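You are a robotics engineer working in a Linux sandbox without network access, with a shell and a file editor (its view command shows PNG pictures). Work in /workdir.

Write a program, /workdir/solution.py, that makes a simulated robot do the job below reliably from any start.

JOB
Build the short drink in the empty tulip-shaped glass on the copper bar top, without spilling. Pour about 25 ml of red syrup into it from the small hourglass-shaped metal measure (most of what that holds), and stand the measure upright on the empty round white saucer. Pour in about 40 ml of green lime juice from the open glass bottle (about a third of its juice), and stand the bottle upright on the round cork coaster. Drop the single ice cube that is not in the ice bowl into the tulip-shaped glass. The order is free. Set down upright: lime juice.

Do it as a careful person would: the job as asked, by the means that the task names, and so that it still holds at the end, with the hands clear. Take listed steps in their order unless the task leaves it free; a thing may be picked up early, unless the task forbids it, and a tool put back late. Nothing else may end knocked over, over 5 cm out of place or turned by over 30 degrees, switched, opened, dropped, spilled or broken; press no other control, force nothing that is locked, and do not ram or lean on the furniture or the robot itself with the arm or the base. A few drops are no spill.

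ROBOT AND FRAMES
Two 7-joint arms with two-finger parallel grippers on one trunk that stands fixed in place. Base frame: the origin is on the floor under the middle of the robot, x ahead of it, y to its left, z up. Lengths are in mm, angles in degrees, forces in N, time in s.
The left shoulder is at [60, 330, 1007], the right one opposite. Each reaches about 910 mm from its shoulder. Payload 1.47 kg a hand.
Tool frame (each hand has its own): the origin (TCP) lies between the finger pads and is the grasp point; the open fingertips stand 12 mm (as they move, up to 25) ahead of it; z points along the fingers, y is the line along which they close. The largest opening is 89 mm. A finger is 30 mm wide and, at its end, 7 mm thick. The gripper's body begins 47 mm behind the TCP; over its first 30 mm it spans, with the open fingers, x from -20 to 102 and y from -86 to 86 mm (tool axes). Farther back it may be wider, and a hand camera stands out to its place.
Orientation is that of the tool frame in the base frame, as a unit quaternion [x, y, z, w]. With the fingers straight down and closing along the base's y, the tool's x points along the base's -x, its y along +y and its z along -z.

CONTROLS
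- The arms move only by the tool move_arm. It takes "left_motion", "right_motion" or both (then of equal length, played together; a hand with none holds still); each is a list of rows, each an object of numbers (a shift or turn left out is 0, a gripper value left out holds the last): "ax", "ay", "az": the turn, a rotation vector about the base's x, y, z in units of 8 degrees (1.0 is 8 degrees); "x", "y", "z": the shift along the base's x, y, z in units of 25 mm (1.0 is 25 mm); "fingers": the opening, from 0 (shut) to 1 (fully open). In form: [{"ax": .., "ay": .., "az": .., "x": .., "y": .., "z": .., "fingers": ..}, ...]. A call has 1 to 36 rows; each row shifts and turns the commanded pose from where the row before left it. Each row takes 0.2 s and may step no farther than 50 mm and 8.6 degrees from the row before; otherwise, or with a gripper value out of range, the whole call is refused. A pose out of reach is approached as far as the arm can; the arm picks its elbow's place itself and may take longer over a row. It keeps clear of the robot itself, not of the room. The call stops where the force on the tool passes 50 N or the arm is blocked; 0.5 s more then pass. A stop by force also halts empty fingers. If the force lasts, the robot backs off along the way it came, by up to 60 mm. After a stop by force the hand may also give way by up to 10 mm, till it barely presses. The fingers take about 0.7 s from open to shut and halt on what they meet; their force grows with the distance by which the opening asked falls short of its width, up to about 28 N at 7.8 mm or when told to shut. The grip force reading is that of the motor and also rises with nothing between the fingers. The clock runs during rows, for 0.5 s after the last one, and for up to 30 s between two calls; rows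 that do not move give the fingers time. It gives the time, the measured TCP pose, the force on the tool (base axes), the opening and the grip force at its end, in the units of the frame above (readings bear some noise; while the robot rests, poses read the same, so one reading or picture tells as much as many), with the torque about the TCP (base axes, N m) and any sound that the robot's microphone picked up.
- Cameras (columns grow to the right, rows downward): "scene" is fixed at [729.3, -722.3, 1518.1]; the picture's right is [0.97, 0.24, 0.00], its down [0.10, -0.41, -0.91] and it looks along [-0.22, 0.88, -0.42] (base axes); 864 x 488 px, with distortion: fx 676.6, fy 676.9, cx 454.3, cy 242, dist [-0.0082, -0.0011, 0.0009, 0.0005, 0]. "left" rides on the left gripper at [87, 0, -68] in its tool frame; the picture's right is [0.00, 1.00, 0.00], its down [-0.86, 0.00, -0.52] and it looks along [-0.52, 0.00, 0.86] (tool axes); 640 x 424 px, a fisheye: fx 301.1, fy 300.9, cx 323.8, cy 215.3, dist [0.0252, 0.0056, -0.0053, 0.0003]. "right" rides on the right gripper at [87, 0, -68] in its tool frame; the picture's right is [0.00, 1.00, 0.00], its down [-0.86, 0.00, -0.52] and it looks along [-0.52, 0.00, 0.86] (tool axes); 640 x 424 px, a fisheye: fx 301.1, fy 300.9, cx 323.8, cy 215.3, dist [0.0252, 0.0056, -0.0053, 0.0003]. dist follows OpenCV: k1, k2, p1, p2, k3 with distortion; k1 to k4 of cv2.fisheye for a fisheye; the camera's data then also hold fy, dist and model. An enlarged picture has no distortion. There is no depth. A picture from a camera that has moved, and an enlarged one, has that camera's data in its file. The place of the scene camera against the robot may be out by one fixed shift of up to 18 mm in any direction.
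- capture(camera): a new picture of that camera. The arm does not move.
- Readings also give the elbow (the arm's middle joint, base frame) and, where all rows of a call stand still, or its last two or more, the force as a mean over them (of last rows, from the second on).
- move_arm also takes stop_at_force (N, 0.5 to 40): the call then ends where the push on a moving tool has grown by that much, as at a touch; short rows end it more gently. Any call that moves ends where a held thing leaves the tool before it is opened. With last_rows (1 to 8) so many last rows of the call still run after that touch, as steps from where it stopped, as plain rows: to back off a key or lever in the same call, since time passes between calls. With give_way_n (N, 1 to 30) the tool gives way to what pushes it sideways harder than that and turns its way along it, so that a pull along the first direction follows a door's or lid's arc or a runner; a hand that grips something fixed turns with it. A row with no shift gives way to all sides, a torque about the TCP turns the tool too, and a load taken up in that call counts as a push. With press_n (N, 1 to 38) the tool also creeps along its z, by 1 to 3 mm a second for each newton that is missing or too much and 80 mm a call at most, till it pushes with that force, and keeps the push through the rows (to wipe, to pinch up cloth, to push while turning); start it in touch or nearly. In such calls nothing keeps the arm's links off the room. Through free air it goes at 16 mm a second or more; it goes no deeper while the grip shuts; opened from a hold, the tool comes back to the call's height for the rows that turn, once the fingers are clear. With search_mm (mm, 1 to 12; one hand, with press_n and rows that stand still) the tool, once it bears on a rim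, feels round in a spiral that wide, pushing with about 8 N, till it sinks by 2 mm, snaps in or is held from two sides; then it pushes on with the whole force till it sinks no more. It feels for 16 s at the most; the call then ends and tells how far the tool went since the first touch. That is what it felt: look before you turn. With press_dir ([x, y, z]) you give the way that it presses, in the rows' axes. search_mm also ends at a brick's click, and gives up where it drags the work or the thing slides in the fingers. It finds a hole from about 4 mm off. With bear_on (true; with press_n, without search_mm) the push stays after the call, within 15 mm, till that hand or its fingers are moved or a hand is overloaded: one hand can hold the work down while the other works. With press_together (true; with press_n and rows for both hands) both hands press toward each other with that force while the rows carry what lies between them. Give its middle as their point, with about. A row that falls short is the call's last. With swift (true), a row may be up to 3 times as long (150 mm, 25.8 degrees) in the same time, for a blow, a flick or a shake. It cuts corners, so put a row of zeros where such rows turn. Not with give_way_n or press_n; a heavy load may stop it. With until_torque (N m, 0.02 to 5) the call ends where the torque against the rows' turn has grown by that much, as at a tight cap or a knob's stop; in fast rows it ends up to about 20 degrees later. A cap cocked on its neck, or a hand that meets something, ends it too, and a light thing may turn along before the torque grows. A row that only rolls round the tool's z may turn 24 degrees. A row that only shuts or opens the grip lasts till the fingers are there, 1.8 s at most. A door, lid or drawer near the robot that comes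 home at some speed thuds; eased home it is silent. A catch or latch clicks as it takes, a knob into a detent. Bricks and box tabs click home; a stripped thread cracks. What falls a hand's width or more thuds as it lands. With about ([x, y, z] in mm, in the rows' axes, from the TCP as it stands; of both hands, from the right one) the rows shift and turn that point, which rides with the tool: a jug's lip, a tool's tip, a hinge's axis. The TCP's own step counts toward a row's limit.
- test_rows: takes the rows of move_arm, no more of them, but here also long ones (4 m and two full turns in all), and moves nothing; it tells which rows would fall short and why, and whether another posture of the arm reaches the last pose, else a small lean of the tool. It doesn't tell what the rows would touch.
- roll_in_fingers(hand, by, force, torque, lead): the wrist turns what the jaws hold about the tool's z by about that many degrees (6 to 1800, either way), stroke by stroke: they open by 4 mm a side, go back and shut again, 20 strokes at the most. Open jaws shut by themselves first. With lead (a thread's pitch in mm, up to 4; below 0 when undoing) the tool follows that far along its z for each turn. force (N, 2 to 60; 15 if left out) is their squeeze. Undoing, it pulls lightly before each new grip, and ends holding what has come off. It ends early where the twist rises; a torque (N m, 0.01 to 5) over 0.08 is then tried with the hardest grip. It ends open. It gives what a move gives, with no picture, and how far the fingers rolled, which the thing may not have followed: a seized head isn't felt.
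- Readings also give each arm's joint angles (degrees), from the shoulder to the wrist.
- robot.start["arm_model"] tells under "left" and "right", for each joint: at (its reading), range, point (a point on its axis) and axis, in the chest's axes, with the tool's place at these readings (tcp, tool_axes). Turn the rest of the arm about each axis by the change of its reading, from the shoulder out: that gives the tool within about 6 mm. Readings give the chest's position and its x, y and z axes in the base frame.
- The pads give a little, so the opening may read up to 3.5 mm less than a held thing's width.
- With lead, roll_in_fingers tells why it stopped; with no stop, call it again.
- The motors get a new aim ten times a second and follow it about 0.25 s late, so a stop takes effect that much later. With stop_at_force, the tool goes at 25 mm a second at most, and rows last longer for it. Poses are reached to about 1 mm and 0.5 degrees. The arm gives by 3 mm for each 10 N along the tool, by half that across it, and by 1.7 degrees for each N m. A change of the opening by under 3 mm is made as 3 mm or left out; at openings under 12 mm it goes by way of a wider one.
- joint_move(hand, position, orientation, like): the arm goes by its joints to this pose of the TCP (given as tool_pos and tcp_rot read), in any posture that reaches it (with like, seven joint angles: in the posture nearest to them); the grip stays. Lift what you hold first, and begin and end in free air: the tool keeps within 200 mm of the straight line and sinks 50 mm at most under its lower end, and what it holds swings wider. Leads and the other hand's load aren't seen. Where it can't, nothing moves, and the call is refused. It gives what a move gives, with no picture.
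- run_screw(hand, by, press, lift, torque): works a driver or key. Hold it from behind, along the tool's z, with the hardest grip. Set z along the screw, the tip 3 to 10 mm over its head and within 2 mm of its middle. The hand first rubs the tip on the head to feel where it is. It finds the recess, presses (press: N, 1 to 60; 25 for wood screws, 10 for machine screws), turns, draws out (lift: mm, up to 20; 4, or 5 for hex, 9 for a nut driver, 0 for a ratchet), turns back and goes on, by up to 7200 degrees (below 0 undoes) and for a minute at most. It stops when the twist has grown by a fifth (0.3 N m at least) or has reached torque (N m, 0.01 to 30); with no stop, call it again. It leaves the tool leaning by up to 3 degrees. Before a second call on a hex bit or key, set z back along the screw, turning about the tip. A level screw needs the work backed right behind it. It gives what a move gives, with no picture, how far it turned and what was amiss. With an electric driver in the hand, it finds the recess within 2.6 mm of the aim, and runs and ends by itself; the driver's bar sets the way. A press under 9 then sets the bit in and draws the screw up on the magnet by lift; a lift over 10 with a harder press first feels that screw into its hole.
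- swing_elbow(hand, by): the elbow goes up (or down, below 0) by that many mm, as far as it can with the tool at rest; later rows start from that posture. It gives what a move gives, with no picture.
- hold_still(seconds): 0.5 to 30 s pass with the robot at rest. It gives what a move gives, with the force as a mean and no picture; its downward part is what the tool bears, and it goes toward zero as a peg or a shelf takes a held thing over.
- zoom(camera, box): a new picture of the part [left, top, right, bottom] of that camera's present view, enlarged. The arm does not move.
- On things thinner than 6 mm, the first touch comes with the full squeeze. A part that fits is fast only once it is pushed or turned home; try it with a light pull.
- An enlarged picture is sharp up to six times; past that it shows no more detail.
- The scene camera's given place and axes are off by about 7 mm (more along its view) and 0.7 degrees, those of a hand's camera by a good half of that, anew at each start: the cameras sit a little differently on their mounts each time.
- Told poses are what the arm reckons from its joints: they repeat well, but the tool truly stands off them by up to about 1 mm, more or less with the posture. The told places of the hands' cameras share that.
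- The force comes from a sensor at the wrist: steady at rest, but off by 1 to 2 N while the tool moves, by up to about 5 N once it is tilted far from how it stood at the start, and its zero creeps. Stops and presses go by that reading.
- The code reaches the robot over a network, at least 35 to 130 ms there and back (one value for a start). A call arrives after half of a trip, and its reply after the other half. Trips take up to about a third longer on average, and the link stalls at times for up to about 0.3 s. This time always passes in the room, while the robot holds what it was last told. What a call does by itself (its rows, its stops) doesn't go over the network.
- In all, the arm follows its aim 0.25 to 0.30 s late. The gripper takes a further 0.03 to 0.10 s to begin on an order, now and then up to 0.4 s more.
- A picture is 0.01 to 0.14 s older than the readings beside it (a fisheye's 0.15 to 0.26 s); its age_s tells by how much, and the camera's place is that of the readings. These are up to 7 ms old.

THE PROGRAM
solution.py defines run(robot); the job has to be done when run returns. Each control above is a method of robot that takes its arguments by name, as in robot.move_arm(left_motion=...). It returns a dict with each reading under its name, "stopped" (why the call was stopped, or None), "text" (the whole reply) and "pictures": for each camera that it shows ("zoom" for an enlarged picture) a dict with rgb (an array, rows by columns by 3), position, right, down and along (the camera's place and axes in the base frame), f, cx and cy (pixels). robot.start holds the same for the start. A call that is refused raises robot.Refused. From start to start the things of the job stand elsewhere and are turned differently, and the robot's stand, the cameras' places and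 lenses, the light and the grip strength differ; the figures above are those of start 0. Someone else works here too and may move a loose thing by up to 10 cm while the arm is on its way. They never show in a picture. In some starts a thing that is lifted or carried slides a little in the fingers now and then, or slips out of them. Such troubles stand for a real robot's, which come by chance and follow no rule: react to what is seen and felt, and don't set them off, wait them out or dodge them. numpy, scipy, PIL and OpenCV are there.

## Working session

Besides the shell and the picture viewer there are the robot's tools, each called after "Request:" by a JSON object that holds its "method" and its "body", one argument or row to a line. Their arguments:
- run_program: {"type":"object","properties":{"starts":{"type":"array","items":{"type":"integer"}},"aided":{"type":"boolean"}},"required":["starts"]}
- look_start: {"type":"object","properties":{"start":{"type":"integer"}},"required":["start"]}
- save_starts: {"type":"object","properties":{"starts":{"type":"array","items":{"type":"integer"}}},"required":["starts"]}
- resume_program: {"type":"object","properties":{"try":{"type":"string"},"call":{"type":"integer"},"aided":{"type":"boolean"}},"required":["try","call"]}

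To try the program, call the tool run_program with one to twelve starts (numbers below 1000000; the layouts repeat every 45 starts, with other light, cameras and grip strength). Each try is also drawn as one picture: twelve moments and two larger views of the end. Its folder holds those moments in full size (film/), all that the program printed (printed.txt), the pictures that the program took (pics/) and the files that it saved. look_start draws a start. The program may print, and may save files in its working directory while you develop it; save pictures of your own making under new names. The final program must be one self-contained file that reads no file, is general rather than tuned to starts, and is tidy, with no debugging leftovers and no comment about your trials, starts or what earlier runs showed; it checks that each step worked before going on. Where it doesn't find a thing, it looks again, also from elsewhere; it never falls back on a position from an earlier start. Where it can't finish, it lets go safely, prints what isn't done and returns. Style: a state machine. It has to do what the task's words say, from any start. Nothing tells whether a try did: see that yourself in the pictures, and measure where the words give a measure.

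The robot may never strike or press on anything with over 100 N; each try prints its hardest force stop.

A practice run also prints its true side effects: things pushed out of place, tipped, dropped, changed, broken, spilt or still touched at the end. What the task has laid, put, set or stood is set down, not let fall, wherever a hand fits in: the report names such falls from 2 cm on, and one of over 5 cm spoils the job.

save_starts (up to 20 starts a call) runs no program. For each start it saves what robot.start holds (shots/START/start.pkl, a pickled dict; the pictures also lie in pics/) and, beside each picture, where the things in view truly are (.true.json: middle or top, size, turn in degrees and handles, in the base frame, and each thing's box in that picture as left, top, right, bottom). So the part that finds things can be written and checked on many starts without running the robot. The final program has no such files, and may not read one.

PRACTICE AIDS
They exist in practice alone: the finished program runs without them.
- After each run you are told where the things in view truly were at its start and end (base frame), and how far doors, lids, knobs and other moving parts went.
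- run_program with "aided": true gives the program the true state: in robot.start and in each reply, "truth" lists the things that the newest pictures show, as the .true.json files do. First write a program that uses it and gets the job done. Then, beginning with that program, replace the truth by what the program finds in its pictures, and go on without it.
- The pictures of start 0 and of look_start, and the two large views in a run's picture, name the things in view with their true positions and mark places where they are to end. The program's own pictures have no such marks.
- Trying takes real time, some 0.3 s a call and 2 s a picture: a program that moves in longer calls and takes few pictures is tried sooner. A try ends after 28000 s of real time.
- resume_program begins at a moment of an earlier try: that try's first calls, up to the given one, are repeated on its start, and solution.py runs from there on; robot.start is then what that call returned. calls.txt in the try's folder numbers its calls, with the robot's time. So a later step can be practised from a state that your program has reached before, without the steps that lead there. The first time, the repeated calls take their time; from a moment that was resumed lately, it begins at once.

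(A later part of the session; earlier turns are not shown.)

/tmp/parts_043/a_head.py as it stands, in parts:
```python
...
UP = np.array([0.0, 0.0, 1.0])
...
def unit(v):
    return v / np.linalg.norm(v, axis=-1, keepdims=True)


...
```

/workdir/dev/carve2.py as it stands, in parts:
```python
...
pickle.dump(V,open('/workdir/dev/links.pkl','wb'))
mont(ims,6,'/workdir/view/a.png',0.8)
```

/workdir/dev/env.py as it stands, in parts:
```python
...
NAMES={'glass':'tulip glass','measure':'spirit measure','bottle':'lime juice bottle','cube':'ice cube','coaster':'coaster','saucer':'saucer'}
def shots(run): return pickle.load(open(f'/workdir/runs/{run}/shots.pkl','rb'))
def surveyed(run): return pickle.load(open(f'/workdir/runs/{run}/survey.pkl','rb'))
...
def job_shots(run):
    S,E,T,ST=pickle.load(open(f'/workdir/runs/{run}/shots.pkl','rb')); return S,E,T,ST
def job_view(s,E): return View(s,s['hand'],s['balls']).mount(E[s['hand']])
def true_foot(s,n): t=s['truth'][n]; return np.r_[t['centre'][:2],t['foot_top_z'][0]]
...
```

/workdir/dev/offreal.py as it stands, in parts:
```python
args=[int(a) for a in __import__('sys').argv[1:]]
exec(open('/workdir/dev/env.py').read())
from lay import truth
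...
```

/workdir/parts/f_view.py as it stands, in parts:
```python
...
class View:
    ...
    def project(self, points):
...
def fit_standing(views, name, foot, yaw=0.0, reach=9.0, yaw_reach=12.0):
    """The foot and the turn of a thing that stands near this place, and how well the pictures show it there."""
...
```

```bash
cd /workdir && cat parts/e_rig.py parts/h_scout.py dev/x_job.py dev/x_exp.py
```

```text
# ---------------------------------------------------------------- moving the robot

PLUMB = np.radians(8.0)     # joint moves do not stop where the upper arm is more upright than this
CAMERA_AT = np.array([87.0, 0.0, -68.0])
CAMERA_DIP = 31.0       # the hand camera looks this much below the fingers
CAMERA_AXES = np.array([[0.0, 1.0, 0.0], [-0.857, 0.0, -0.515], [-0.515, 0.0, 0.857]])    # right, down, along


@dataclass(frozen=True)
class Pace:
    """Limits of a move; a degree of turn counts for `lever` mm."""
    speed: float
    acceleration: float
    lever: float


BRISK, STEADY = Pace(200.0, 600.0, 6.0), Pace(130.0, 150.0, 5.0)
CAREFUL, GENTLE, BRIMFUL = Pace(70.0, 250.0, 4.0), Pace(30.0, 40.0, 4.0), Pace(90.0, 50.0, 5.0)


def joint_route(arm, room, start, goal, opening, barred):
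    """Postures that lead from start to goal by free, straight joint moves, wide of the barred ones."""
    ends = room.spare(arm, np.array([start, goal]), opening)
    least = min(ends.min() - 1.0, 0.0)

    def price(a, b, steps=24):
        a, b = np.broadcast_arrays(a, b)
        postures = a[:, None] + np.linspace(0, 1, steps)[:, None] * (b - a)[:, None]
        spare = room.spare(arm, postures, opening)
        for q in barred:
            wide = 0.8 * min(np.linalg.norm(q - start), np.linalg.norm(q - goal), 0.7)
            spare[np.linalg.norm(postures - q, axis=-1) < wide] = -np.inf
        length = np.linalg.norm((b - a) * [1.5, 1.5, 1.0, 1.0, 0.5, 0.6, 0.3], axis=1)
        return np.where(spare.min(1) > least, length * (1 + 6.0 * np.exp(-np.maximum(spare, -50.0) / 15.0).mean(1)) + 0.1, np.inf)

    for spread in (0.3, 0.5, 0.8):
        share = arm.rng.choice([0.0, 0.25, 0.5, 0.75, 1.0], (500, 1))
        vias = start + share * (goal - start) + arm.rng.normal(0, spread, (500, 7)) * arm.rng.uniform(0.2, 1, (500, 1))
        vias = np.clip(vias, arm.low + 0.15, arm.high - 0.15)
        vias = np.r_[[start, goal], vias[(room.spare(arm, vias, opening) > 20.0) & (arm.cramp(vias) < 0.5)][:200]]
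        out, home = price(start, vias), price(vias, goal)
        out[0] = home[1] = 0.0
        apart = np.linalg.norm(vias[:, None] - vias, axis=-1)
        first, last = np.unravel_index(np.argsort((out[:, None] + apart + home).ravel())[:300], apart.shape)
        total = out[first] + np.where(first == last, 0.0, price(vias[first], vias[last])) + home[last]
        for i in np.argsort(total)[:10]:
            route = np.array([start, vias[first[i]], vias[last[i]], goal])
            if np.isfinite(total[i]) and np.isfinite(price(route[:-1], route[1:], 160)).all():
                return route
    return None


class Rig:
    """The robot with its latest readings, and moves that are smooth and checked."""

    ROW_TIME, MOST_ROWS = 0.2, 36
    JOINT_STEP = np.radians([30.0, 30.0, 30.0, 30.0, 40.0, 40.0, 60.0])

    def __init__(self, robot):
        self.robot, self.state, self.rng = robot, dict(robot.start), np.random.default_rng(0)
        chest = np.array(robot.start["chest position"])
        self.arms = {hand: Arm(robot.start["arm_model"][hand], chest, self.rng) for hand in HANDS}

    def call(self, control, **arguments):
        try:
            reply = getattr(self.robot, control)(**arguments)
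        except self.robot.Refused as refusal:
            raise Trouble(f"{control} was refused: {refusal}")
        self.state.update(reply)
        return reply

    def pose(self, hand):
        return np.array(self.state[f"{hand}_tool_pos"]), Rotation.from_quat(self.state[f"{hand}_tcp_rot"]).as_matrix()

    def joints(self, hand):
        return np.radians(self.state[f"{hand}_joint angles"])

    def opening(self, hand):
        return self.state[f"{hand}_grip_width"]

    def outline(self, hand):
        return self.arms[hand].outline(self.joints(hand))

    def balls(self, hand):
        """Balls (x, y, z, radius) that cover the arm and its hand as they are now."""
        (centres, radii, _, _), (place, rot) = self.arms[hand].body(self.joints(hand), self.opening(hand)), self.pose(hand)
        centres[len(Arm.LINKS):] = place + hand_balls(self.opening(hand))[0] @ rot.T
        return np.c_[centres, radii + 2.0]

    def wait(self, seconds):
        self.call("hold_still", seconds=seconds)

    def play(self, hand, places, rots, **options):
        """One row to each of these tool poses; tells why the call stopped, if it did."""
        place, rot = self.pose(hand)
        shifts = np.diff(np.r_[[place], places], axis=0) / 25.0
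        turns = turn_between(np.r_[[rot], rots[:-1]], rots) / 8.0
        rows = [dict(zip(("x", "y", "z", "ax", "ay", "az"), row)) for row in np.c_[shifts, turns].tolist()]
        return self.call("move_arm", **{f"{hand}_motion": rows}, **options)["stopped"]

    def glide(self, hand, places, rots, pace):
        """Moves through these tool poses, easing in at the start and out at the end."""
        place, rot = self.pose(hand)
        places, rots = np.r_[[place], places], np.r_[[rot], rots]
        shifts, turns = np.diff(places, axis=0), turn_between(rots[:-1], rots[1:])
        marks = np.r_[0, np.cumsum(np.sqrt((shifts ** 2 + (pace.lever * turns) ** 2).sum(1)) + 1e-6)]
        if marks[-1] < 2.0:
            return
        parts = int(marks[-1] * 1.5 / pace.speed / (self.ROW_TIME * self.MOST_ROWS)) + 1
        length = marks[-1] / parts
        seconds = max(1.5 * length / pace.speed, np.sqrt(6.0 * length / pace.acceleration))
        s = np.linspace(0, 1, int(np.clip(np.ceil(seconds / self.ROW_TIME), 1, self.MOST_ROWS)) + 1)[1:]
        for part in range(parts):
            at = np.interp((part + s * s * (3 - 2 * s)) * length, marks, np.arange(len(marks)))
            leg = np.minimum(at.astype(int), len(shifts) - 1)
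            share = (at - leg)[:, None]
            path = places[leg] + share * shifts[leg], turn(share * turns[leg]) @ rots[leg]
            stopped = self.play(hand, *path)
            place, rot = self.pose(hand)
            if stopped or np.linalg.norm(place - path[0][-1]) > 5.0 or np.linalg.norm(turn_between(rot, path[1][-1])) > 3.0:
                raise Trouble(f"the {hand} arm did not get through: {stopped or 'out of reach'}")

    def shift(self, hand, by, pace):
        place, rot = self.pose(hand)
        self.glide(hand, [place + by], [rot], pace)

    def lower(self, hand, place, rot):
        """Lowers the tool toward this pose, or a little past it, till what it holds bears on something."""
        for _ in range(12):
            start = self.pose(hand)[0][2] - place[2]
            heights = np.arange(start - 1.5, -8.0, -1.5)[:self.MOST_ROWS, None]
            if not len(heights):
                break
            touched = self.play(hand, place + heights * UP, np.tile(rot, (len(heights), 1, 1)), stop_at_force=3.0)
            end = self.pose(hand)[0][2] - place[2]
            if touched and min(end, start - end) < 3.0:     # an early touch counts once it is felt twice
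                return
        raise Trouble("nothing bears the thing that is set down")

    def fingers(self, hand, *openings):
        """Takes the fingers through these openings, one to a row."""
        rows = [{"fingers": float(np.clip(opening / MAX_OPENING, 0, 1))} for opening in openings]
        self.call("move_arm", **{f"{hand}_motion": rows})

    def travel(self, hand, goal, room):
        """Takes the empty hand to a posture, by short joint moves along a free route."""
        arm, barred = self.arms[hand], []
        if np.abs(goal - self.joints(hand)).max() < 0.01:
            return
        for _ in range(6):
            route = joint_route(arm, room, self.joints(hand), goal, self.opening(hand), barred)
            if route is None:
                break
            stops = []
            for a, b in zip(route, route[1:]):
                steps = int(np.ceil(np.abs((b - a) / self.JOINT_STEP).max()))
                between = np.linspace(a, b, steps + 1)[1:-1]
                stops += [*between[np.abs(between[:, 1]) > PLUMB], b][:steps]
            for q in stops:
                off = self.joint_step(hand, q)
                if off > 45.0 and not (np.isfinite(off) and q is stops[-1]):
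                    barred.append(q)
                    break
            else:
                return
        raise NoWay(f"no free way for the {hand} arm")

    def joint_step(self, hand, q):
        """One joint move; tells how far the arm ends from the posture that was asked for."""
        arm = self.arms[hand]
        points, _, place, rot = arm.forward(q)
        try:
            stopped = self.call("joint_move", hand=hand, position=place.tolist(), like=np.degrees(q).tolist(),
                                orientation=Rotation.from_matrix(rot).as_quat().tolist())["stopped"]
        except Trouble:
            return np.inf
        if stopped:
            raise Trouble(f"the {hand} arm was stopped: {stopped}")
        reached = self.joints(hand)
        return max(np.linalg.norm(arm.forward(reached)[0] - points, axis=1).max(), 60.0 * np.abs(reached - q).max())


def camera_postures(arm, room, q, eyes, gaze_yaw, gaze_pitch, roll, cost):
    """Free postures, the best first, that put the hand's camera at one of these places and directions."""
    rot = turn(roll[:, None] * heading(gaze_yaw, gaze_pitch)) @ tool_axes(gaze_yaw, gaze_pitch - CAMERA_DIP)
    place = eyes - rot @ CAMERA_AT
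    plans, planner = Batch(cost=cost, eye=eyes, opening=np.full(len(cost), MAX_OPENING)), Planner(arm, room)
    plans = Batch.join([planner.postures(plans, place, rot, room, near) for near in (None, q)])
    if len(plans):
        plans = plans.take((arm.cramp(plans["q"]) < 0.5) & (plans["q"][:, 5] > np.radians(20.0)))
    if len(plans):
        play = np.minimum(plans["q"] - arm.low, arm.high - plans["q"]).min(1)
        spare = room.spare(arm, plans["q"], MAX_OPENING)
        plans["cost"] += np.linalg.norm(plans["q"] - q, axis=1) + np.exp((0.2 - play) / 0.15) + 3.0 * np.exp(-spare / 20.0)
    return plans.best(5)
# ---------------------------------------------------------------- looking about

def hidden_share(eyes, targets, room, balls):
    """For each eye, the share of the targets that the things in the room or these balls hide from it."""
    rays, offsets = unit(eyes[:, None] - targets), balls[:, :3] - targets[:, None]
    ahead = np.maximum(np.einsum("eti,tbi->etb", rays, offsets), 0)
    by_balls = (offsets ** 2).sum(-1) - ahead ** 2 < (balls[:, 3] + 6.0) ** 2
    by_things = room.distance(targets[:, None] + np.arange(15.0, 450.0, 12.0)[:, None] * rays[:, :, None]) < 7.0
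    return (by_balls.any(-1) | by_things.any(-1)).mean(1)


class Scout:
    """Takes the hand cameras about, high over the bar top, and takes their pictures."""

    # Where the camera surveys the bar top from, and where it rests: x, y on the hand's own side, z, and its pitch.
    EYES = ((340, 530, 1420, 88), (345, 290, 1420, 88), (310, 70, 1370, 72), (450, 170, 1370, 78),
            (600, 60, 1370, 84), (740, 160, 1370, 90), (590, 280, 1370, 84), (730, 400, 1370, 90),
            (610, 520, 1370, 84), (460, 380, 1370, 80), (440, 620, 1370, 80))
    REST = (500, 660, 1480)

    def __init__(self, rig):
        self.rig, self.errors, self.rests = rig, {}, {}
        heights = np.outer(Room.GRID[0] > TABLE_FRONT, np.full(len(Room.GRID[1]), TALLEST))
        self.sky = Room(Room.field_of(heights), {})     # what is free whatever stands on the bar top

    def view(self, hand, picture):
        balls = np.concatenate([self.rig.balls(side) for side in HANDS])
        return View(picture, hand, balls).mount(self.errors.get(hand, np.zeros(6)))

    def capture(self, hand):
        self.rig.wait(0.5)      # pictures are older than the readings, so the arm has to be at rest
        return self.view(hand, self.rig.call("capture", camera=hand)["pictures"][hand])

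    def close_up(self, hand, point, reach):
        """An enlarged picture of what lies within reach of a point."""
        lens, (place, rot) = self.rig.robot.start["pictures"][hand], self.rig.pose(hand)
        local = CAMERA_AXES @ ((point - place) @ rot - CAMERA_AT)
        middle = lens["f"] * np.arccos(unit(local)[2]) * unit(local[:2]) + [lens["cx"], lens["cy"]]
        half = lens["f"] * reach / np.linalg.norm(local)
        box = np.clip(np.r_[middle - half, middle + half], 0, np.tile(lens["rgb"].shape[1::-1], 2))
        return self.view(hand, self.rig.call("zoom", camera=hand, box=box.tolist())["pictures"]["zoom"])

    def aim(self, hand, eye, yaw, pitch, scatter=1.0):
        """Takes the camera to about this place and direction; tells whether it got there."""
        rig, room = self.rig, replace(self.sky, other=self.rig.outline(OTHER[hand]))
        off = rig.rng.normal(0, 1, (300, 6)) * rig.rng.uniform(0, 1, (300, 1))
        eye = eye + rig.rng.normal(0, 30.0 * (scatter - 1), 3) * [1, 1, 0]
        plans = camera_postures(rig.arms[hand], room, rig.joints(hand), eye + off[:, :3] * [25, 25, 15], yaw + off[:, 3] * 20,
                                pitch + off[:, 4] * 6, off[:, 5] * 8, 0.3 * (off ** 2).sum(1))
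        return self.take_first(hand, plans, room)

    def take_first(self, hand, plans, room):
        """Takes the arm to the first of these postures that has a way to it; tells whether one had."""
        for i in range(min(len(plans), 3)):
            try:
                self.rig.travel(hand, plans["q"][i], room)
                return True
            except NoWay:
                continue
        return False

    def survey(self, scatter):
        """Pictures of the whole bar top, from places that scatter so much; both hands end at rest."""
        sides = {"left": np.array([1.0, 1.0, 1.0]), "right": np.array([1.0, -1.0, 1.0])}
        inmost_last = sorted(HANDS, key=lambda hand: -(self.rig.pose(hand)[0] * sides[hand])[1])
        views = [self.capture(hand) for hand in HANDS]
        for hands, eyes in ((inmost_last, self.EYES[:1]), (HANDS, self.EYES[1:])):
            for hand in hands:
                for *eye, pitch in eyes:
                    eye = sides[hand] * eye
                    if self.aim(hand, eye, 0.6 * bearing(eye - self.rig.arms[hand].shoulder), pitch, scatter):
                        views.append(self.capture(hand))
                if len(eyes) > 1:
                    self.aim(hand, sides[hand] * self.REST, 35.0 * sides[hand][1], 65.0)
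                    views.append(self.capture(hand))
                    self.rests[hand] = self.rig.joints(hand)
        self.errors = self.errors or mount_errors(views)
        return [view.mount(self.errors[view.camera]) for view in views]

    def rest(self, hand, room):
        if hand in self.rests:
            self.rig.travel(hand, self.rests[hand], room)

    def watch(self, hand, targets, room, balls, outlines):
        """Takes the camera to where neither the room nor these balls hide the targets.

        The arm stays clear of these outlines of the other one, the first of which is how that stands now.
        """
        rig, count = self.rig, 1200
        yaw, pitch, away = (rig.rng.uniform(*span, count) for span in ((-150, 150), (24, 60), (400, 850)))
        eyes = targets.mean(0) - away[:, None] * heading(yaw, pitch)
        cost = away / 150.0 + np.maximum(pitch - 35.0, 0) / 3.0 + 25.0 * hidden_share(eyes, targets, room, balls)
        off = rig.rng.uniform(-1, 1, (3, count))
        plans = camera_postures(rig.arms[hand], replace(self.sky, other=outlines + [0, 0, 0, 25.0]), rig.joints(hand), eyes,
                                yaw + 22.0 * off[0], pitch + 8.0 + 12.0 * off[1], 10.0 * off[2], cost)
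        if not self.take_first(hand, plans, replace(self.sky, other=outlines[0])):
            raise Trouble(f"the {hand} hand finds no place to watch from")
        rig.wait(1.0)
import pickle, sys, time, traceback
NAMES = {'glass':'tulip glass','measure':'spirit measure','bottle':'lime juice bottle','cube':'ice cube','coaster':'coaster','saucer':'saucer'}
LOG = open('log.txt', 'w'); T0 = time.time(); NCALL = [0]; TRUTH = {}; SHOTS = []; JOB = []; STEPS = []
np.set_printoptions(precision=1, suppress=True, linewidth=200)
def log(*a): print('%4.0f #%d t%.1f' % (time.time()-T0, NCALL[0], JOB[0].rig.state['clock'] if JOB else 0), *a, file=LOG, flush=True)
def foot_of(n):
    t = TRUTH.get(NAMES[n]); return None if t is None else np.r_[t['centre'][:2], t['foot_top_z'][0]]
def note_truth(r):
    for t in r.get('truth', []):
        key = t['name'] if t['name'] in NAMES.values() else (t['name'], round(t['centre'][0], -1), round(t['centre'][1], -1))
        if key == 'ice cube' and t['centre'][2] > 975 and t['centre'][1] < -700: continue
        held = NAMES[JOB[0].hold.name] if JOB and JOB[0].hold else None
        if key in NAMES.values() and key in TRUTH and np.linalg.norm(np.subtract(t['centre'], TRUTH[key]['centre'])) > 2.5 and key not in (held, 'ice cube'): log('   MOVED', key, TRUTH[key]['centre'], t['centre'])
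        TRUTH[key] = t
def spy(owner, name):
    def deco(f):
        old = owner[name] if isinstance(owner, dict) else getattr(owner, name)
        new = lambda *a, **k: f(old, *a, **k)
        owner.__setitem__(name, new) if isinstance(owner, dict) else setattr(owner, name, new)
    return deco
G = run.__globals__
@spy(Rig, 'call')
def _(old, self, control, **k):
    try: r = old(self, control, **k)
    except Trouble as e: log('   refused', str(e)[:160]); raise
    note_truth(r); NCALL[0] += 1
    JOINTS.append((NCALL[0], control, k, {h: (self.joints(h), *self.pose(h), self.opening(h), self.state[h+'_gripper_force']) for h in HANDS}))
    extra = [x for x in r['text'].split('\n') if x and not x.startswith(('right_', 'chest', 'left_', 'clock', 'left joints allow', 'right joints allow')) and control not in ('capture', 'zoom')]
    extra = [x[:130] for x in extra if 'as much as was asked' not in x]
    if extra: log('   ', control, extra)
    return r
@spy(Rig, 'joint_step')
def _(old, self, hand, q):
    q0 = self.joints(hand); off = old(self, hand, q); STEPS.append((hand, q0, q, self.joints(hand), off))
    if off > 25: log('   step', hand, 'to', np.degrees(q), 'got', np.degrees(self.joints(hand)), 'off %.0f' % off)
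    return off
@spy(Scout, 'view')
def _(old, self, hand, picture):
    v = old(self, hand, picture); h = JOB[0].hold
    SHOTS.append(dict(picture, hand=hand, state=STATE[0], call=NCALL[0], clock=self.rig.state['clock'], balls=v.balls, poses={s: self.rig.pose(s) for s in HANDS},
        truth={k: TRUTH.get(n) for k, n in NAMES.items()}, hold=h and (h.name, h.hand, {k: h.plan[k][0] for k in ('foot', 'pitch') if len(h.plan)})))
    return v
@spy(Scout, 'aim')
def _(old, self, hand, eye, *a):
    ok = old(self, hand, eye, *a)
    if not ok: log('   no aim', hand, eye)
    return ok
@spy(Scout, 'watch')
def _(old, self, hand, targets, room, balls, outlines):
    old(self, hand, targets, room, balls, outlines); p, R = self.rig.pose(hand); eye = p+R@CAMERA_AT; d = eye-targets.mean(0)
    log('   watch', hand, 'away %.0f elev %.0f from %.0f hidden %.2f' % (np.linalg.norm(d), np.degrees(np.arcsin(unit(d)[2])), bearing(d), hidden_share(eye[None], targets, room, balls)[0]))
@spy(G, 'fit_standing')
def _(old, views, name, foot, *a, **k):
    r = old(views, name, foot, *a, **k)
    if k.get('reach', 0) > 10 and not (STATE[0] == 'pour' and sys._getframe(3).f_code.co_name == 'rise' and r[2] > 0.22): log('   confirm', name, 'match %.2f' % r[2], 'off', (r[0]-foot)[:2], 'err', None if foot_of(name) is None else (r[0]-foot_of(name))[:2])
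    return r
@spy(G, 'fit_sunk')
def _(old, view, name, foot):
    r = old(view, name, foot); t = TRUTH.get(NAMES[name])
    log('   sunk %.1f' % r, *(() if t is None else ('true %.1f' % (foot[2]+SHAPES[name].height/2-t['centre'][2]),)))
    return r
@spy(Gauge, 'rise')
def _(old, self, view):
    z0 = self.level; r = old(self, view); h = JOB[0].hold; R = JOB[0].rig.pose(h.hand)[1]
    log('   level %.1f -> %.1f, rise %.1f ml, due %.1f' % (z0, self.level, r, JOB[0].to_pour[h.name]-r))
    return r
@spy(Rig, 'play')
def _(old, self, hand, places, rots, **k):
    arm = self.arms[hand]; q0 = self.joints(hand); r = old(self, hand, places, rots, **k)
    if not r:
        q = arm.follow(q0[None], np.array(places)[None], np.array(rots)[None])[0][0, -1]; d = np.linalg.norm(arm.forward(q)[0]-arm.forward(self.joints(hand))[0], axis=1).max()
        if d > 20: log('   drift %.0f from' % d, np.degrees(q0).round(), 'thought', np.degrees(q).round(), 'got', np.degrees(self.joints(hand)).round())
    return r
def in_hand(tag):
    h = JOB[0].hold; t = TRUTH.get(NAMES[h.name]); p, R = JOB[0].rig.pose(h.hand); up = tool_axes(0.0, h.plan['pitch'][0])[2]
    if t: log('   in hand', tag, 'tilt', t['tilt'], 'middle off', (t['centre']-p)@R-h.plan['foot'][0]-up*SHAPES[h.name].height/2, 'w %.1f F %.0f' % (JOB[0].rig.opening(h.hand), JOB[0].rig.state[h.hand+'_gripper_force']))
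@spy(G, 'cube_share')
def _(old, *a):
    r = old(*a); log('   cube share %.2f' % r); return r
TOPS = []
@spy(G, 'drink_top')
def _(old, *a):
    r = old(*a); TOPS.append(r)
    if STATE[0] == 'drop' and len(TOPS) > 1: log('   top changed %.2f, pale before %.2f after %.2f' % (np.mean(np.abs(r-TOPS[-2]).max(1) > 0.2), *(np.mean(t[:, 1] > np.percentile(t[:, 1], 20)+0.5) for t in TOPS[-2:])))
    return r
@spy(Sweep, 'find')
def _(old, self, name, *a):
    r = old(self, name, *a); log('   find', name, r and r[0], 'err', None if r is None or foot_of(name) is None else (r[0]-foot_of(name))[:2]); return r
@spy(Sweep, 'clutter')
def _(old, self, things):
    H = old(self, things); HEIGHTS[0] = H.astype(np.uint16); np.save('heights%d.npy' % NCALL[0], H.astype(np.float16)); return H
@spy(G, 'plan_moves')
def _(old, *a):
    mv = old(*a); pickle.dump((a[1].things, a[1].cube_yaw, a[2:5]), open('plan%d.pkl' % NCALL[0], 'wb'))
    log('   plan', ' | '.join(f"{m.name[0]}{m.hand[0].upper()}{'P' if m.pours else ''}>{'S' if m.spot is None else m.spot[:2].astype(int)} w{m.plan['width'][0]:.0f} p{m.plan['pitch'][0]:.0f} c{m.plan['cost'][0]:.1f}" for m in mv or [])); return mv
@spy(Rig, 'lower')
def _(old, self, hand, place, rot):
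    old(self, hand, place, rot); log('   lowered', self.pose(hand)[0]-place)
STATE = ['']; HEIGHTS = [None]; SNAPS = {}; JOINTS = []
def plain(b): return None if b is None else {k: np.array(v) for k, v in b.items()}
def snapshot(job, state):
    h = job.hold
    SNAPS[NCALL[0]] = pickle.dumps(dict(state=state, heights=HEIGHTS[0], room=job.room and (job.room.things, job.room.cube_yaw), errors=job.scout.errors, rests=job.scout.rests,
        job={k: v for k, v in vars(job).items() if k not in ('rig', 'scout', 'room', 'moves', 'hold', 'survey')},
        moves=[(m.name, m.pours, m.spot, m.hand, plain(m.plan)) for m in job.moves or []],
        hold=h and {k: plain(v) if k in ('plan', 'hint') else v for k, v in vars(h).items() if k not in ('rig', 'scout', 'room')}))
    pickle.dump(SNAPS, open('snaps.pkl', 'wb'))
def _state(name):
    @spy(Job, name)
    def _(old, self):
        snapshot(self, name); STATE[0] = name; h = self.hold; log(name.upper(), *((h.name, h.hand, 'width %.1f' % self.rig.opening(h.hand)) if h else ()))
        try: return old(self)
        except Trouble as e: log('  TROUBLE', e); raise
for _s in State:
    if _s is not State.DONE: _state(_s.name.lower())
def run(robot):
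    job = MAKE(robot); JOB.append(job); note_truth(robot.start)
    try:
        job.run(); log('END', job.to_pour, job.to_stand); EXTRA(job)
    except Exception: log(traceback.format_exc()[-900:]); raise
    finally:
        pickle.dump((SHOTS, job.scout.errors, TRUTH, STEPS), open('shots.pkl', 'wb')); pickle.dump(JOINTS, open('joints.pkl', 'wb'))
def EXTRA(job): pass
def MAKE(robot): return Job(robot)
for _n in ('bring', 'pour', 'deliver', 'stand', 'drop'):
    @spy(Job, _n)
    def _(old, self, n=_n):
        in_hand(n); return old(self)
```

```bash
cd /workdir && cat runs/046_start37/log.txt | cut -c1-220; ls runs/046_start37
```

```text
   2 #0 t0.0 SURVEY
 189 #97 t113.0    find coaster [597.5  82.8 940. ] err [-2.5 -0.2]
 196 #97 t113.0    find saucer [724.4 334.4 940. ] err [-2.6 -0.6]
 203 #97 t113.0    find glass [471.  -15.8 940. ] err [-3.   0.2]
 209 #97 t113.0    find measure [703.7 143.7 940. ] err [-3.3 -1.3]
 218 #97 t113.0    find bottle [457.  204.7 940. ] err [-2.  -0.3]
 230 #97 t113.0    find cube [419.8 313.1 940. ] err [-2.2 -0.9]
 406 #97 t113.0 PLAN
 473 #97 t113.0    plan mLP>S w27 p39 c4.4 | bLP>S w71 p18 c6.2 | cR>S w26 p49 c3.6
 473 #97 t113.0 TAKE
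 498 #103 t151.6    confirm measure match 0.44 off [0.9 0.2] err [-2.4 -1.1]
 527 #106 t160.2    in hand bring tilt 0 middle off [1.8 0.  2.7] w 29.1 F 28
 527 #106 t160.2 BRING measure left width 29.1
 606 #109 t174.8    in hand pour tilt 0 middle off [ 2.3 -0.1  2. ] w 29.1 F 27
 606 #109 t174.8 POUR measure left width 29.1
 630 #112 t181.6    watch right away 555 elev 50 from -80 hidden 0.12
 634 #113 t181.6    confirm glass match 0.38 off [ 4.  -0.9] err [ 1.  -0.7]
 707 #119 t192.0    level 0.0 -> 18.6, rise 20.5 ml, due 4.5
 720 #121 t196.1    in hand deliver tilt 0 middle off [2.4 0.3 2.9] w 29.1 F 26
 720 #121 t196.1 DELIVER measure left width 29.1
 772 #125 t217.9    in hand stand tilt 1 middle off [ 1.9 -0.5  2.3] w 29.1 F 27
 772 #125 t217.9 STAND measure left width 29.1
 797 #130 t227.2    watch right away 762 elev 36 from -113 hidden 0.38
 800 #131 t227.2    confirm saucer match 0.55 off [ 2.6 -3.8] err [-0.  -4.4]
 842 #137 t241.5    lowered [-0.3  0.3  0.4]
 858 #141 t246.7    confirm measure match 0.42 off [-0.5  2.1] err [-1.2 -1.5]
 869 #144 t252.3 TAKE
 887 #150 t260.2    confirm bottle match 0.38 off [-0.1 -0.6] err [-2.2 -0.9]
 900 #153 t267.7    in hand bring tilt 0 middle off [ 1.2 -0.2  2.4] w 70.8 F 28
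 900 #153 t267.7 BRING bottle left width 70.8
 925 #155 t277.4    in hand pour tilt 0 middle off [-0.1 -1.   1.7] w 70.8 F 28
 925 #155 t277.4 POUR bottle left width 70.8
 941 #159 t284.3    watch right away 600 elev 52 from -87 hidden 0.06
 943 #160 t284.3    confirm glass match 0.38 off [ 3.7 -1.6] err [ 0.6 -1.5]
 946 #161 t284.3    sunk 1.2 true -0.2
1029 #167 t297.7    level 18.5 -> 18.5, rise 0.0 ml, due 40.0
1174 #171 t305.6    level 18.5 -> 18.5, rise 0.0 ml, due 40.0
1338 #175 t313.7    level 18.5 -> 22.3, rise 11.6 ml, due 28.4
1490 #179 t322.0    level 22.3 -> 24.0, rise 5.4 ml, due 23.0
1641 #183 t330.5    level 24.0 -> 24.6, rise 1.9 ml, due 21.1
1769 #187 t339.2    level 24.6 -> 44.1, rise 56.1 ml, due -35.0
1797 #191 t348.9    in hand deliver tilt 0 middle off [ 0.4 -1.   1.9] w 70.8 F 27
1797 #191 t348.9 DELIVER bottle left width 70.8
1832 #194 t359.2    in hand stand tilt 0 middle off [ 0.5 -0.7  0.9] w 70.8 F 27
1832 #194 t359.2 STAND bottle left width 70.8
1850 #197 t365.6    watch right away 719 elev 36 from -103 hidden 0.38
1854 #198 t365.6    confirm coaster match 0.39 off [ 4.3 -2.8] err [ 1.8 -3. ]
1888 #202 t377.5    lowered [ 0.2 -0.5 -0.7]
1903 #206 t383.0    confirm bottle match 0.43 off [-0.4 -2.1] err [-1.8 -1.4]
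1912 #209 t389.6 TAKE
1927 #215 t397.9    confirm cube match 0.68 off [-1.8 -0.3] err [-4.  -1.2]
1955 #219 t407.1    in hand deliver tilt 0 middle off [ 1.8 -0.1  2.4] w 26.0 F 28
1955 #219 t407.1 DELIVER cube right width 26.0
1967 #221 t415.4    in hand drop tilt 0 middle off [1.9 0.5 1.9] w 26.0 F 28
1967 #221 t415.4 DROP cube right width 26.0
1985 #225 t423.3    watch left away 564 elev 42 from 106 hidden 0.00
1986 #226 t423.3    confirm glass match 0.44 off [-0.2  1. ] err [-3.3  1.2]
2009 #232 t430.4    top changed 0.59, pale before 0.02 after 0.46
2030 #241 t446.7 END {} set()
calls.txt
film
film.png
heights97.npy
joints.pkl
log.txt
pics
plan97.pkl
printed.txt
shots.pkl
snaps.pkl
solution.py
```

```bash
cd /workdir && export OMP_NUM_THREADS=1 OPENBLAS_NUM_THREADS=1 && cat dev/mont.py && cat > /tmp/pp.py <<'E'
exec(open('/workdir/dev/env.py').read())
run=sys.argv[1]
S,E,T,ST=job_shots(run)
P=[s for s in S if s['state']=='pour' and s['hold'][0]==(sys.argv[2] if len(sys.argv)>2 else 'bottle')]
ims=[]
for s in P:
    v=job_view(s,E); g=true_foot(s,'glass')
    c=v.project(g+40*UP); r=np.linalg.norm(v.project(g+40*UP)-v.project(g+40*UP+60*v.axes[0]))
    im=cv2.getRectSubPix(s['rgb'],(int(2*r),int(2*r)),tuple(map(float,c))); im=cv2.resize(im,(400,400))
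    cv2.putText(im,'#%d'%s['call'],(5,20),0,0.6,(255,255,255),2); ims.append(im)
while len(ims)%4: ims.append(np.zeros_like(ims[0]))
M=np.vstack([np.hstack(ims[i:i+4]) for i in range(0,len(ims),4)])
cv2.imwrite('/workdir/view/a.png',M[...,::-1])
E
python3 /tmp/pp.py 046_start37
```

```text
import sys,cv2,numpy as np
def mont(files,cols,out,scale=1.0,labels=None):
    ims=[cv2.imread(f) if isinstance(f,str) else f for f in files]
    h=max(i.shape[0] for i in ims); w=max(i.shape[1] for i in ims)
    rows=(len(ims)+cols-1)//cols
    M=np.zeros((rows*h,cols*w,3),np.uint8)
    for k,i in enumerate(ims):
        r,c=divmod(k,cols); M[r*h:r*h+i.shape[0],c*w:c*w+i.shape[1]]=i
        if labels: cv2.putText(M,str(labels[k]),(c*w+5,r*h+20),0,0.6,(0,255,255),2)
    if scale!=1: M=cv2.resize(M,None,fx=scale,fy=scale,interpolation=cv2.INTER_AREA if scale<1 else cv2.INTER_CUBIC)
    cv2.imwrite(out,M)
if __name__=='__main__':
    mont(sys.argv[4:],int(sys.argv[1]),sys.argv[3],float(sys.argv[2]))
```

View /workdir/view/a.png

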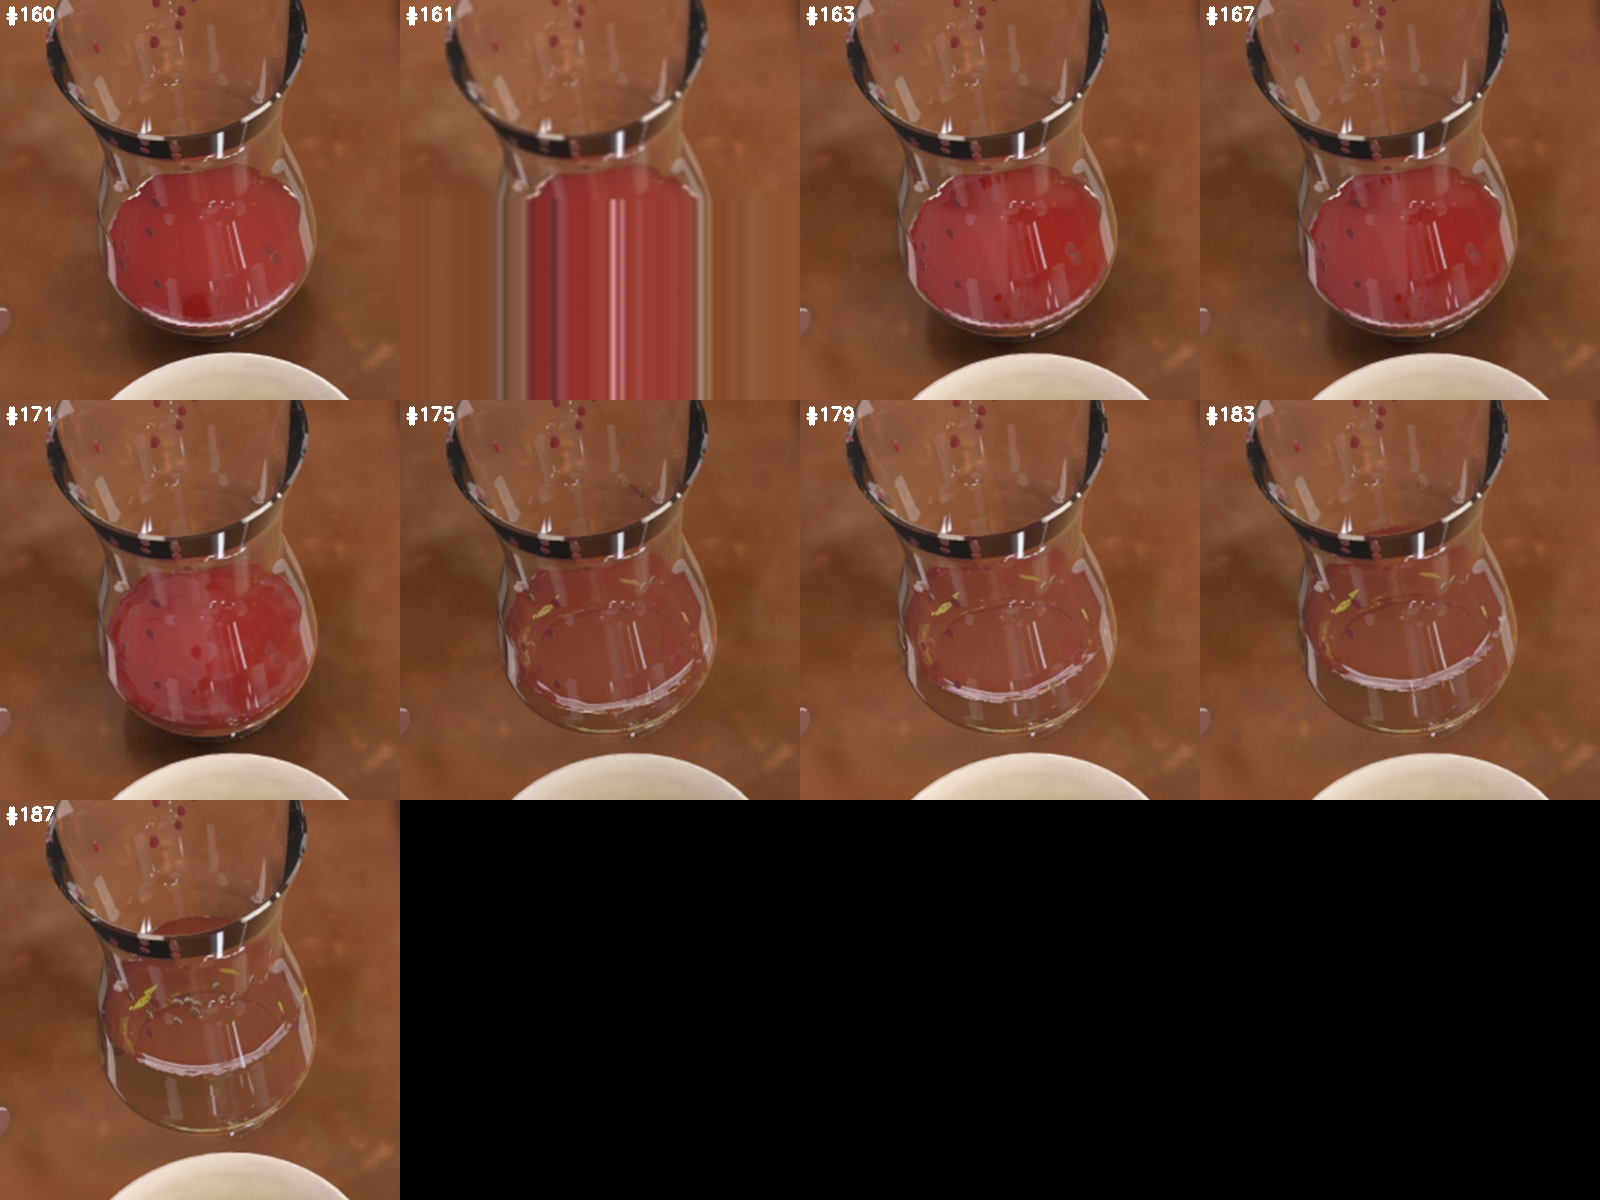

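```bash
cd /workdir && export OMP_NUM_THREADS=1 OPENBLAS_NUM_THREADS=1 && for d in runs/04[0-6]_* runs/03[6-9]_*; do echo -n "$(basename $d) "; awk '/POUR/{p=$5} /watch/&&p!=""{e=$9; printf "[%s e%s h%s:", p, e, $13} /level/{printf " %s", $9} /DELIVER/{if(p!="")printf "] "; p=""}' $d/log.txt; echo; done; sed -n 160,170p runs/046_start37/calls.txt | cut -c1-200
```

```text
040_start21 
041_start21 
042_start21 
043_start14 [measure e34 h0.00: 29.9] [bottle e38 h0.00: 0.0 0.0 17.7 16.7 9.6] 
043_start19 [measure e35 h0.00: 29.6] [bottle e40 h0.00: 0.0 4.3 15.8 18.1] 
043_start20 [measure e26 h0.00: 31.4] [bottle e42 h0.00: 0.0 4.6 12.4 21.5] 
043_start21 [measure e45 h0.25: 24.2] [bottle e41 h0.00: 0.0 5.9 11.1 19.4 6.4] 
043_start22 [measure e48 h0.31: 24.2] [bottle e37 h0.00: 0.0 0.0 20.5 14.2 6.4] 
043_start24 [measure e41 h0.00: 27.8] [bottle e33 h0.00: 0.0 0.0 19.5 14.5 8.2] 
044_start26 [measure e31 h0.00: 29.0] [bottle e34 h0.00: 0.0 10.5 14.2 9.5 7.0] 
044_start27 [measure e38 h0.00: 28.3] [bottle e30 h0.00: 0.0 19.5 7.7 13.1] 
044_start28 
044_start29 [measure e43 h0.12: 23.7] [bottle e48 h0.00: 0.0 0.0 15.5 16.2 3.8 2.3] 
044_start32 
044_start35 [measure e42 h0.00: 23.1] [bottle e38 h0.00: 0.0 5.3 17.0 15.0] 
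045_start28 [measure e41 h0.00: 23.7] [bottle e38 h0.00: 0.0 3.1 18.0 13.9 6.4] 
045_start30 [measure e40 h0.00: 24.6] [bottle e36 h0.00: 0.0 5.4 17.7 9.6 7.0] 
045_start31 [measure e32 h0.00: 29.0] [bottle e33 h0.00: 0.0 9.9 11.8 14.0 4.1] 
045_start32 
045_start33 [measure e28 h0.00: 29.6] [bottle e30 h0.00: 0.0 6.1 16.2 10.2 6.4] 
045_start34 [measure e33 h0.00: 26.8] [bottle e25 h0.00: 0.0 3.2 21.5 12.2] 
046_start32 [measure e28 h0.00: 27.4] [bottle e36 h0.00: 0.0 0.0 21.4 11.7 3.8] 
046_start36 [measure e42 h0.00: 23.4] [bottle e34 h0.00: 0.0 12.4 9.0 13.2 7.0] 
046_start37 [measure e50 h0.12: 20.5] [bottle e52 h0.06: 0.0 0.0 11.6 5.4 1.9 56.1] 
046_start38 [measure e48 h0.25: 23.1] [bottle e39 h0.00: 0.0 4.3 13.9 17.9 3.2] 
046_start39 [measure e38 h0.00: 25.2] [bottle e41 h0.00: 0.0 0.0 25.6 5.7 11.8] 
046_start40 [measure e35 h0.00: 28.6] [bottle e27 h0.00: 0.0 0.0 25.2 6.2 8.4] 
046_start41 [measure e35 h0.00: 28.3] [bottle e45 h0.00: 0.0 0.0 17.8 16.9 9.7] 
046_start42 [measure e29 h0.00: 22.8] [bottle e35 h0.00: 0.0 5.2 13.9 9.8 13.6] 
046_start43 [measure e57 h0.06: 29.6] [bottle e58 h0.00: 0.0 10.8 16.7 8.0 6.4] 
046_start44 [measure e38 h0.00:[measure e38 h0.00: 24.9] [bottle e35 h0.00: 0.0 6.0 15.4 7.0 16.4] 
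036_start18 [measure e37 h0.00: tilt tilt] [bottle e43 h0.00: tilt tilt tilt tilt[bottle e35 h0.00: tilt tilt tilt tilt tilt tilt] 
036_start19 
036_start20 [measure e28 h0.00: tilt tilt] [bottle e40 h0.00:[bottle e36 h0.00:
036_start21 
036_start22 [measure e37 h0.00: tilt tilt] [bottle e41 h0.00: tilt tilt tilt tilt tilt tilt tilt] 
036_start23 [measure e33 h0.00: tilt tilt] [bottle e37 h0.00: tilt tilt tilt tilt tilt tilt] 
037_start21 
038_start21 
039_start21 
160 284.4 s zoom
161 284.6 s zoom
162 290.4 s move_arm
163 290.5 s zoom
164 293.2 s move_arm
165 296.3 s hold_still
166 297.7 s move_arm
167 297.9 s zoom
168 300.8 s move_arm
169 303.9 s hold_still
170 305.6 s move_arm
```

```bash
cd /workdir && export OMP_NUM_THREADS=1 OPENBLAS_NUM_THREADS=1 && cat > /tmp/gd.py <<'E'
exec(open('/workdir/dev/env.py').read())
D=[]
for d in sorted(glob.glob('/workdir/runs/0[34]*_start*')):
    run=d.split('/')[-1]
    if int(run[:3])<30 or not os.path.exists(d+'/shots.pkl'): continue
    try: S,E,T,ST=job_shots(run)
    except Exception as e: print(run,e); continue
    P=[s for s in S if s['state']=='pour' and s.get('model')!='fisheye']
    groups=[]
    for s in P:
        key=(s['hold'][0],tuple(np.round(s['position'],0)))
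        if not groups or groups[-1][0][0]!=key[0] or np.linalg.norm(np.subtract(groups[-1][0][1],key[1]))>3: groups.append((key,[]))
        groups[-1][1].append(s)
    for key,G in groups:
        V=[job_view(s,E) for s in G]; g=true_foot(G[0],'glass')
        keep=[i for i,v in enumerate(V) if np.abs(v.project(g+55*UP)-np.array(v.rgb.shape[1::-1])/2).max()<0.2*v.rgb.shape[0]]
        if len(keep)<3: continue
        foot,_,m=fit_standing([V[keep[0]]],'glass',g,reach=12.0)
        D.append(dict(run=run,name=key[0],true=g,foot=foot,shots=[G[i] for i in keep[1:]],E=E))
        e=V[0].position-g-30*UP
        print(len(D)-1,run,key[0],len(keep)-1,'elev %.0f'%np.degrees(np.arcsin(unit(e)[2])),G[0]['rgb'].shape,(foot-g)[:2],'%.2f'%m,flush=True)
pickle.dump(D,open('/tmp/gauge.pkl','wb'))
E
python3 /tmp/gd.py; ls -la /tmp/gauge.pkl
```

```text
031_start12 too many values to unpack (expected 4)
031_start13 too many values to unpack (expected 4)
031_start14 too many values to unpack (expected 4)
031_start15 too many values to unpack (expected 4)
031_start16 too many values to unpack (expected 4)
031_start17 too many values to unpack (expected 4)
0 032_start14 measure 2 elev 39 (640, 640, 3) [ 1.  -3.4] 0.33
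1 032_start14 bottle 22 elev 47 (640, 640, 3) [ 0.6 -2.6] 0.32
2 034_start13 measure 2 elev 50 (640, 640, 3) [-0.9 -1.8] 0.34
3 034_start13 bottle 5 elev 38 (640, 640, 3) [-4.3  0.6] 0.33
4 034_start14 measure 2 elev 47 (640, 640, 3) [-0.3 -1.7] 0.30
5 034_start14 bottle 6 elev 45 (640, 640, 3) [-1.7 -0.7] 0.34
6 036_start18 measure 2 elev 37 (640, 640, 3) [-0. -4.] 0.34
7 036_start18 bottle 4 elev 43 (640, 640, 3) [-0.1  1.5] 0.40
8 036_start18 bottle 6 elev 35 (640, 640, 3) [-0.8  2.1] 0.42
9 036_start20 measure 2 elev 28 (640, 640, 3) [-2.2 -4.9] 0.32
10 036_start22 measure 2 elev 36 (640, 640, 3) [ 1.6 -6.2] 0.35
11 036_start22 bottle 7 elev 41 (640, 640, 3) [ 2.  -5.8] 0.36
12 036_start23 measure 2 elev 33 (640, 640, 3) [0.6 3.1] 0.33
13 036_start23 bottle 6 elev 38 (640, 640, 3) [0.4 1.9] 0.40
14 043_start14 measure 2 elev 33 (640, 640, 3) [ 1.4 -4. ] 0.25
15 043_start14 bottle 6 elev 37 (640, 640, 3) [ 1.7 -2.4] 0.36
16 043_start19 measure 2 elev 34 (640, 640, 3) [-0.1 -4.3] 0.36
17 043_start19 bottle 5 elev 40 (640, 640, 3) [ 0.8 -3.1] 0.29
18 043_start20 measure 2 elev 26 (640, 640, 3) [-1.2 -3.5] 0.31
19 043_start20 bottle 5 elev 42 (640, 640, 3) [-0.9 -3.2] 0.33
20 043_start21 measure 2 elev 44 (640, 640, 3) [-1.1 -0.6] 0.34
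21 043_start21 bottle 6 elev 40 (640, 640, 3) [-0.4 -0.9] 0.38
22 043_start22 measure 2 elev 48 (640, 640, 3) [ 2.2 -3. ] 0.34
23 043_start22 bottle 6 elev 37 (640, 640, 3) [ 0.7 -5.4] 0.35
24 043_start24 measure 2 elev 40 (640, 640, 3) [ 1.4 -2.5] 0.29
25 043_start24 bottle 6 elev 32 (640, 640, 3) [ 0. -4.] 0.31
26 044_start26 measure 2 elev 30 (640, 640, 3) [2.  1.1] 0.29
27 044_start26 bottle 6 elev 33 (640, 640, 3) [2.7 0.3] 0.40
28 044_start27 measure 2 elev 38 (640, 640, 3) [-0.7 -3.3] 0.30
29 044_start27 bottle 5 elev 30 (640, 640, 3) [-4.6  2.5] 0.36
30 044_start29 measure 2 elev 43 (640, 640, 3) [ 0.6 -3.1] 0.33
31 044_start29 bottle 7 elev 49 (640, 640, 3) [ 0.5 -3. ] 0.37
32 044_start35 measure 2 elev 42 (640, 640, 3) [-1.1  0.6] 0.34
33 044_start35 bottle 5 elev 37 (640, 640, 3) [ 0.2 -4.2] 0.36
34 045_start28 measure 2 elev 41 (640, 640, 3) [ 1.7 -2.5] 0.32
35 045_start28 bottle 6 elev 37 (640, 640, 3) [ 1.3 -2.7] 0.33
36 045_start30 measure 2 elev 40 (640, 640, 3) [ 0.2 -6. ] 0.33
37 045_start30 bottle 6 elev 36 (640, 640, 3) [-4.2 -0.4] 0.36
38 045_start31 measure 2 elev 31 (640, 640, 3) [-0.7  3.2] 0.35
39 045_start31 bottle 6 elev 33 (640, 640, 3) [0.  1.9] 0.36
40 045_start33 measure 2 elev 28 (640, 640, 3) [-0.  -6.1] 0.29
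41 045_start33 bottle 6 elev 30 (640, 640, 3) [ 0.3 -6.2] 0.37
42 045_start34 measure 2 elev 33 (640, 640, 3) [-0.4  1.9] 0.32
43 045_start34 bottle 5 elev 25 (640, 640, 3) [-6.2 -5.7] 0.31
44 046_start32 measure 2 elev 29 (640, 640, 3) [-2.2 -2.8] 0.40
45 046_start32 bottle 6 elev 36 (640, 640, 3) [-1.8 -5.2] 0.37
46 046_start36 measure 2 elev 41 (640, 640, 3) [ 1.4 -3.6] 0.34
47 046_start36 bottle 6 elev 34 (640, 640, 3) [-0.1 -5.6] 0.33
48 046_start37 measure 2 elev 50 (640, 640, 3) [ 1.  -0.7] 0.38
49 046_start37 bottle 7 elev 52 (640, 640, 3) [ 0.6 -1.4] 0.37
50 046_start38 measure 2 elev 47 (640, 640, 3) [ 0.7 -1.4] 0.40
51 046_start38 bottle 6 elev 39 (640, 640, 3) [ 0.6 -1.9] 0.35
52 046_start39 measure 2 elev 38 (640, 640, 3) [ 1. -0.] 0.34
53 046_start39 bottle 6 elev 41 (640, 640, 3) [ 1.4 -0.5] 0.32
54 046_start40 measure 2 elev 34 (640, 640, 3) [-0.3 -1.1] 0.32
55 046_start40 bottle 6 elev 26 (640, 640, 3) [-2.2 -1.7] 0.45
56 046_start41 measure 2 elev 34 (640, 640, 3) [-0.9 -0.7] 0.32
57 046_start41 bottle 6 elev 44 (640, 640, 3) [-1.4 -0.7] 0.30
58 046_start42 measure 2 elev 29 (640, 640, 3) [-6.2 -7.2] 0.28
59 046_start42 bottle 6 elev 35 (640, 640, 3) [-6.  -7.3] 0.32
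60 046_start43 measure 2 elev 57 (640, 640, 3) [-0.6 -2. ] 0.34
61 046_start43 bottle 6 elev 57 (640, 640, 3) [-0.  -2.2] 0.38
62 046_start44 measure 2 elev 37 (640, 640, 3) [-1.8 -7.2] 0.27
63 046_start44 bottle 6 elev 35 (640, 640, 3) [-2.3 -9.7] 0.28
-rw-r--r-- 1 agent agent 329484184 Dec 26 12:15 /tmp/gauge.pkl
```

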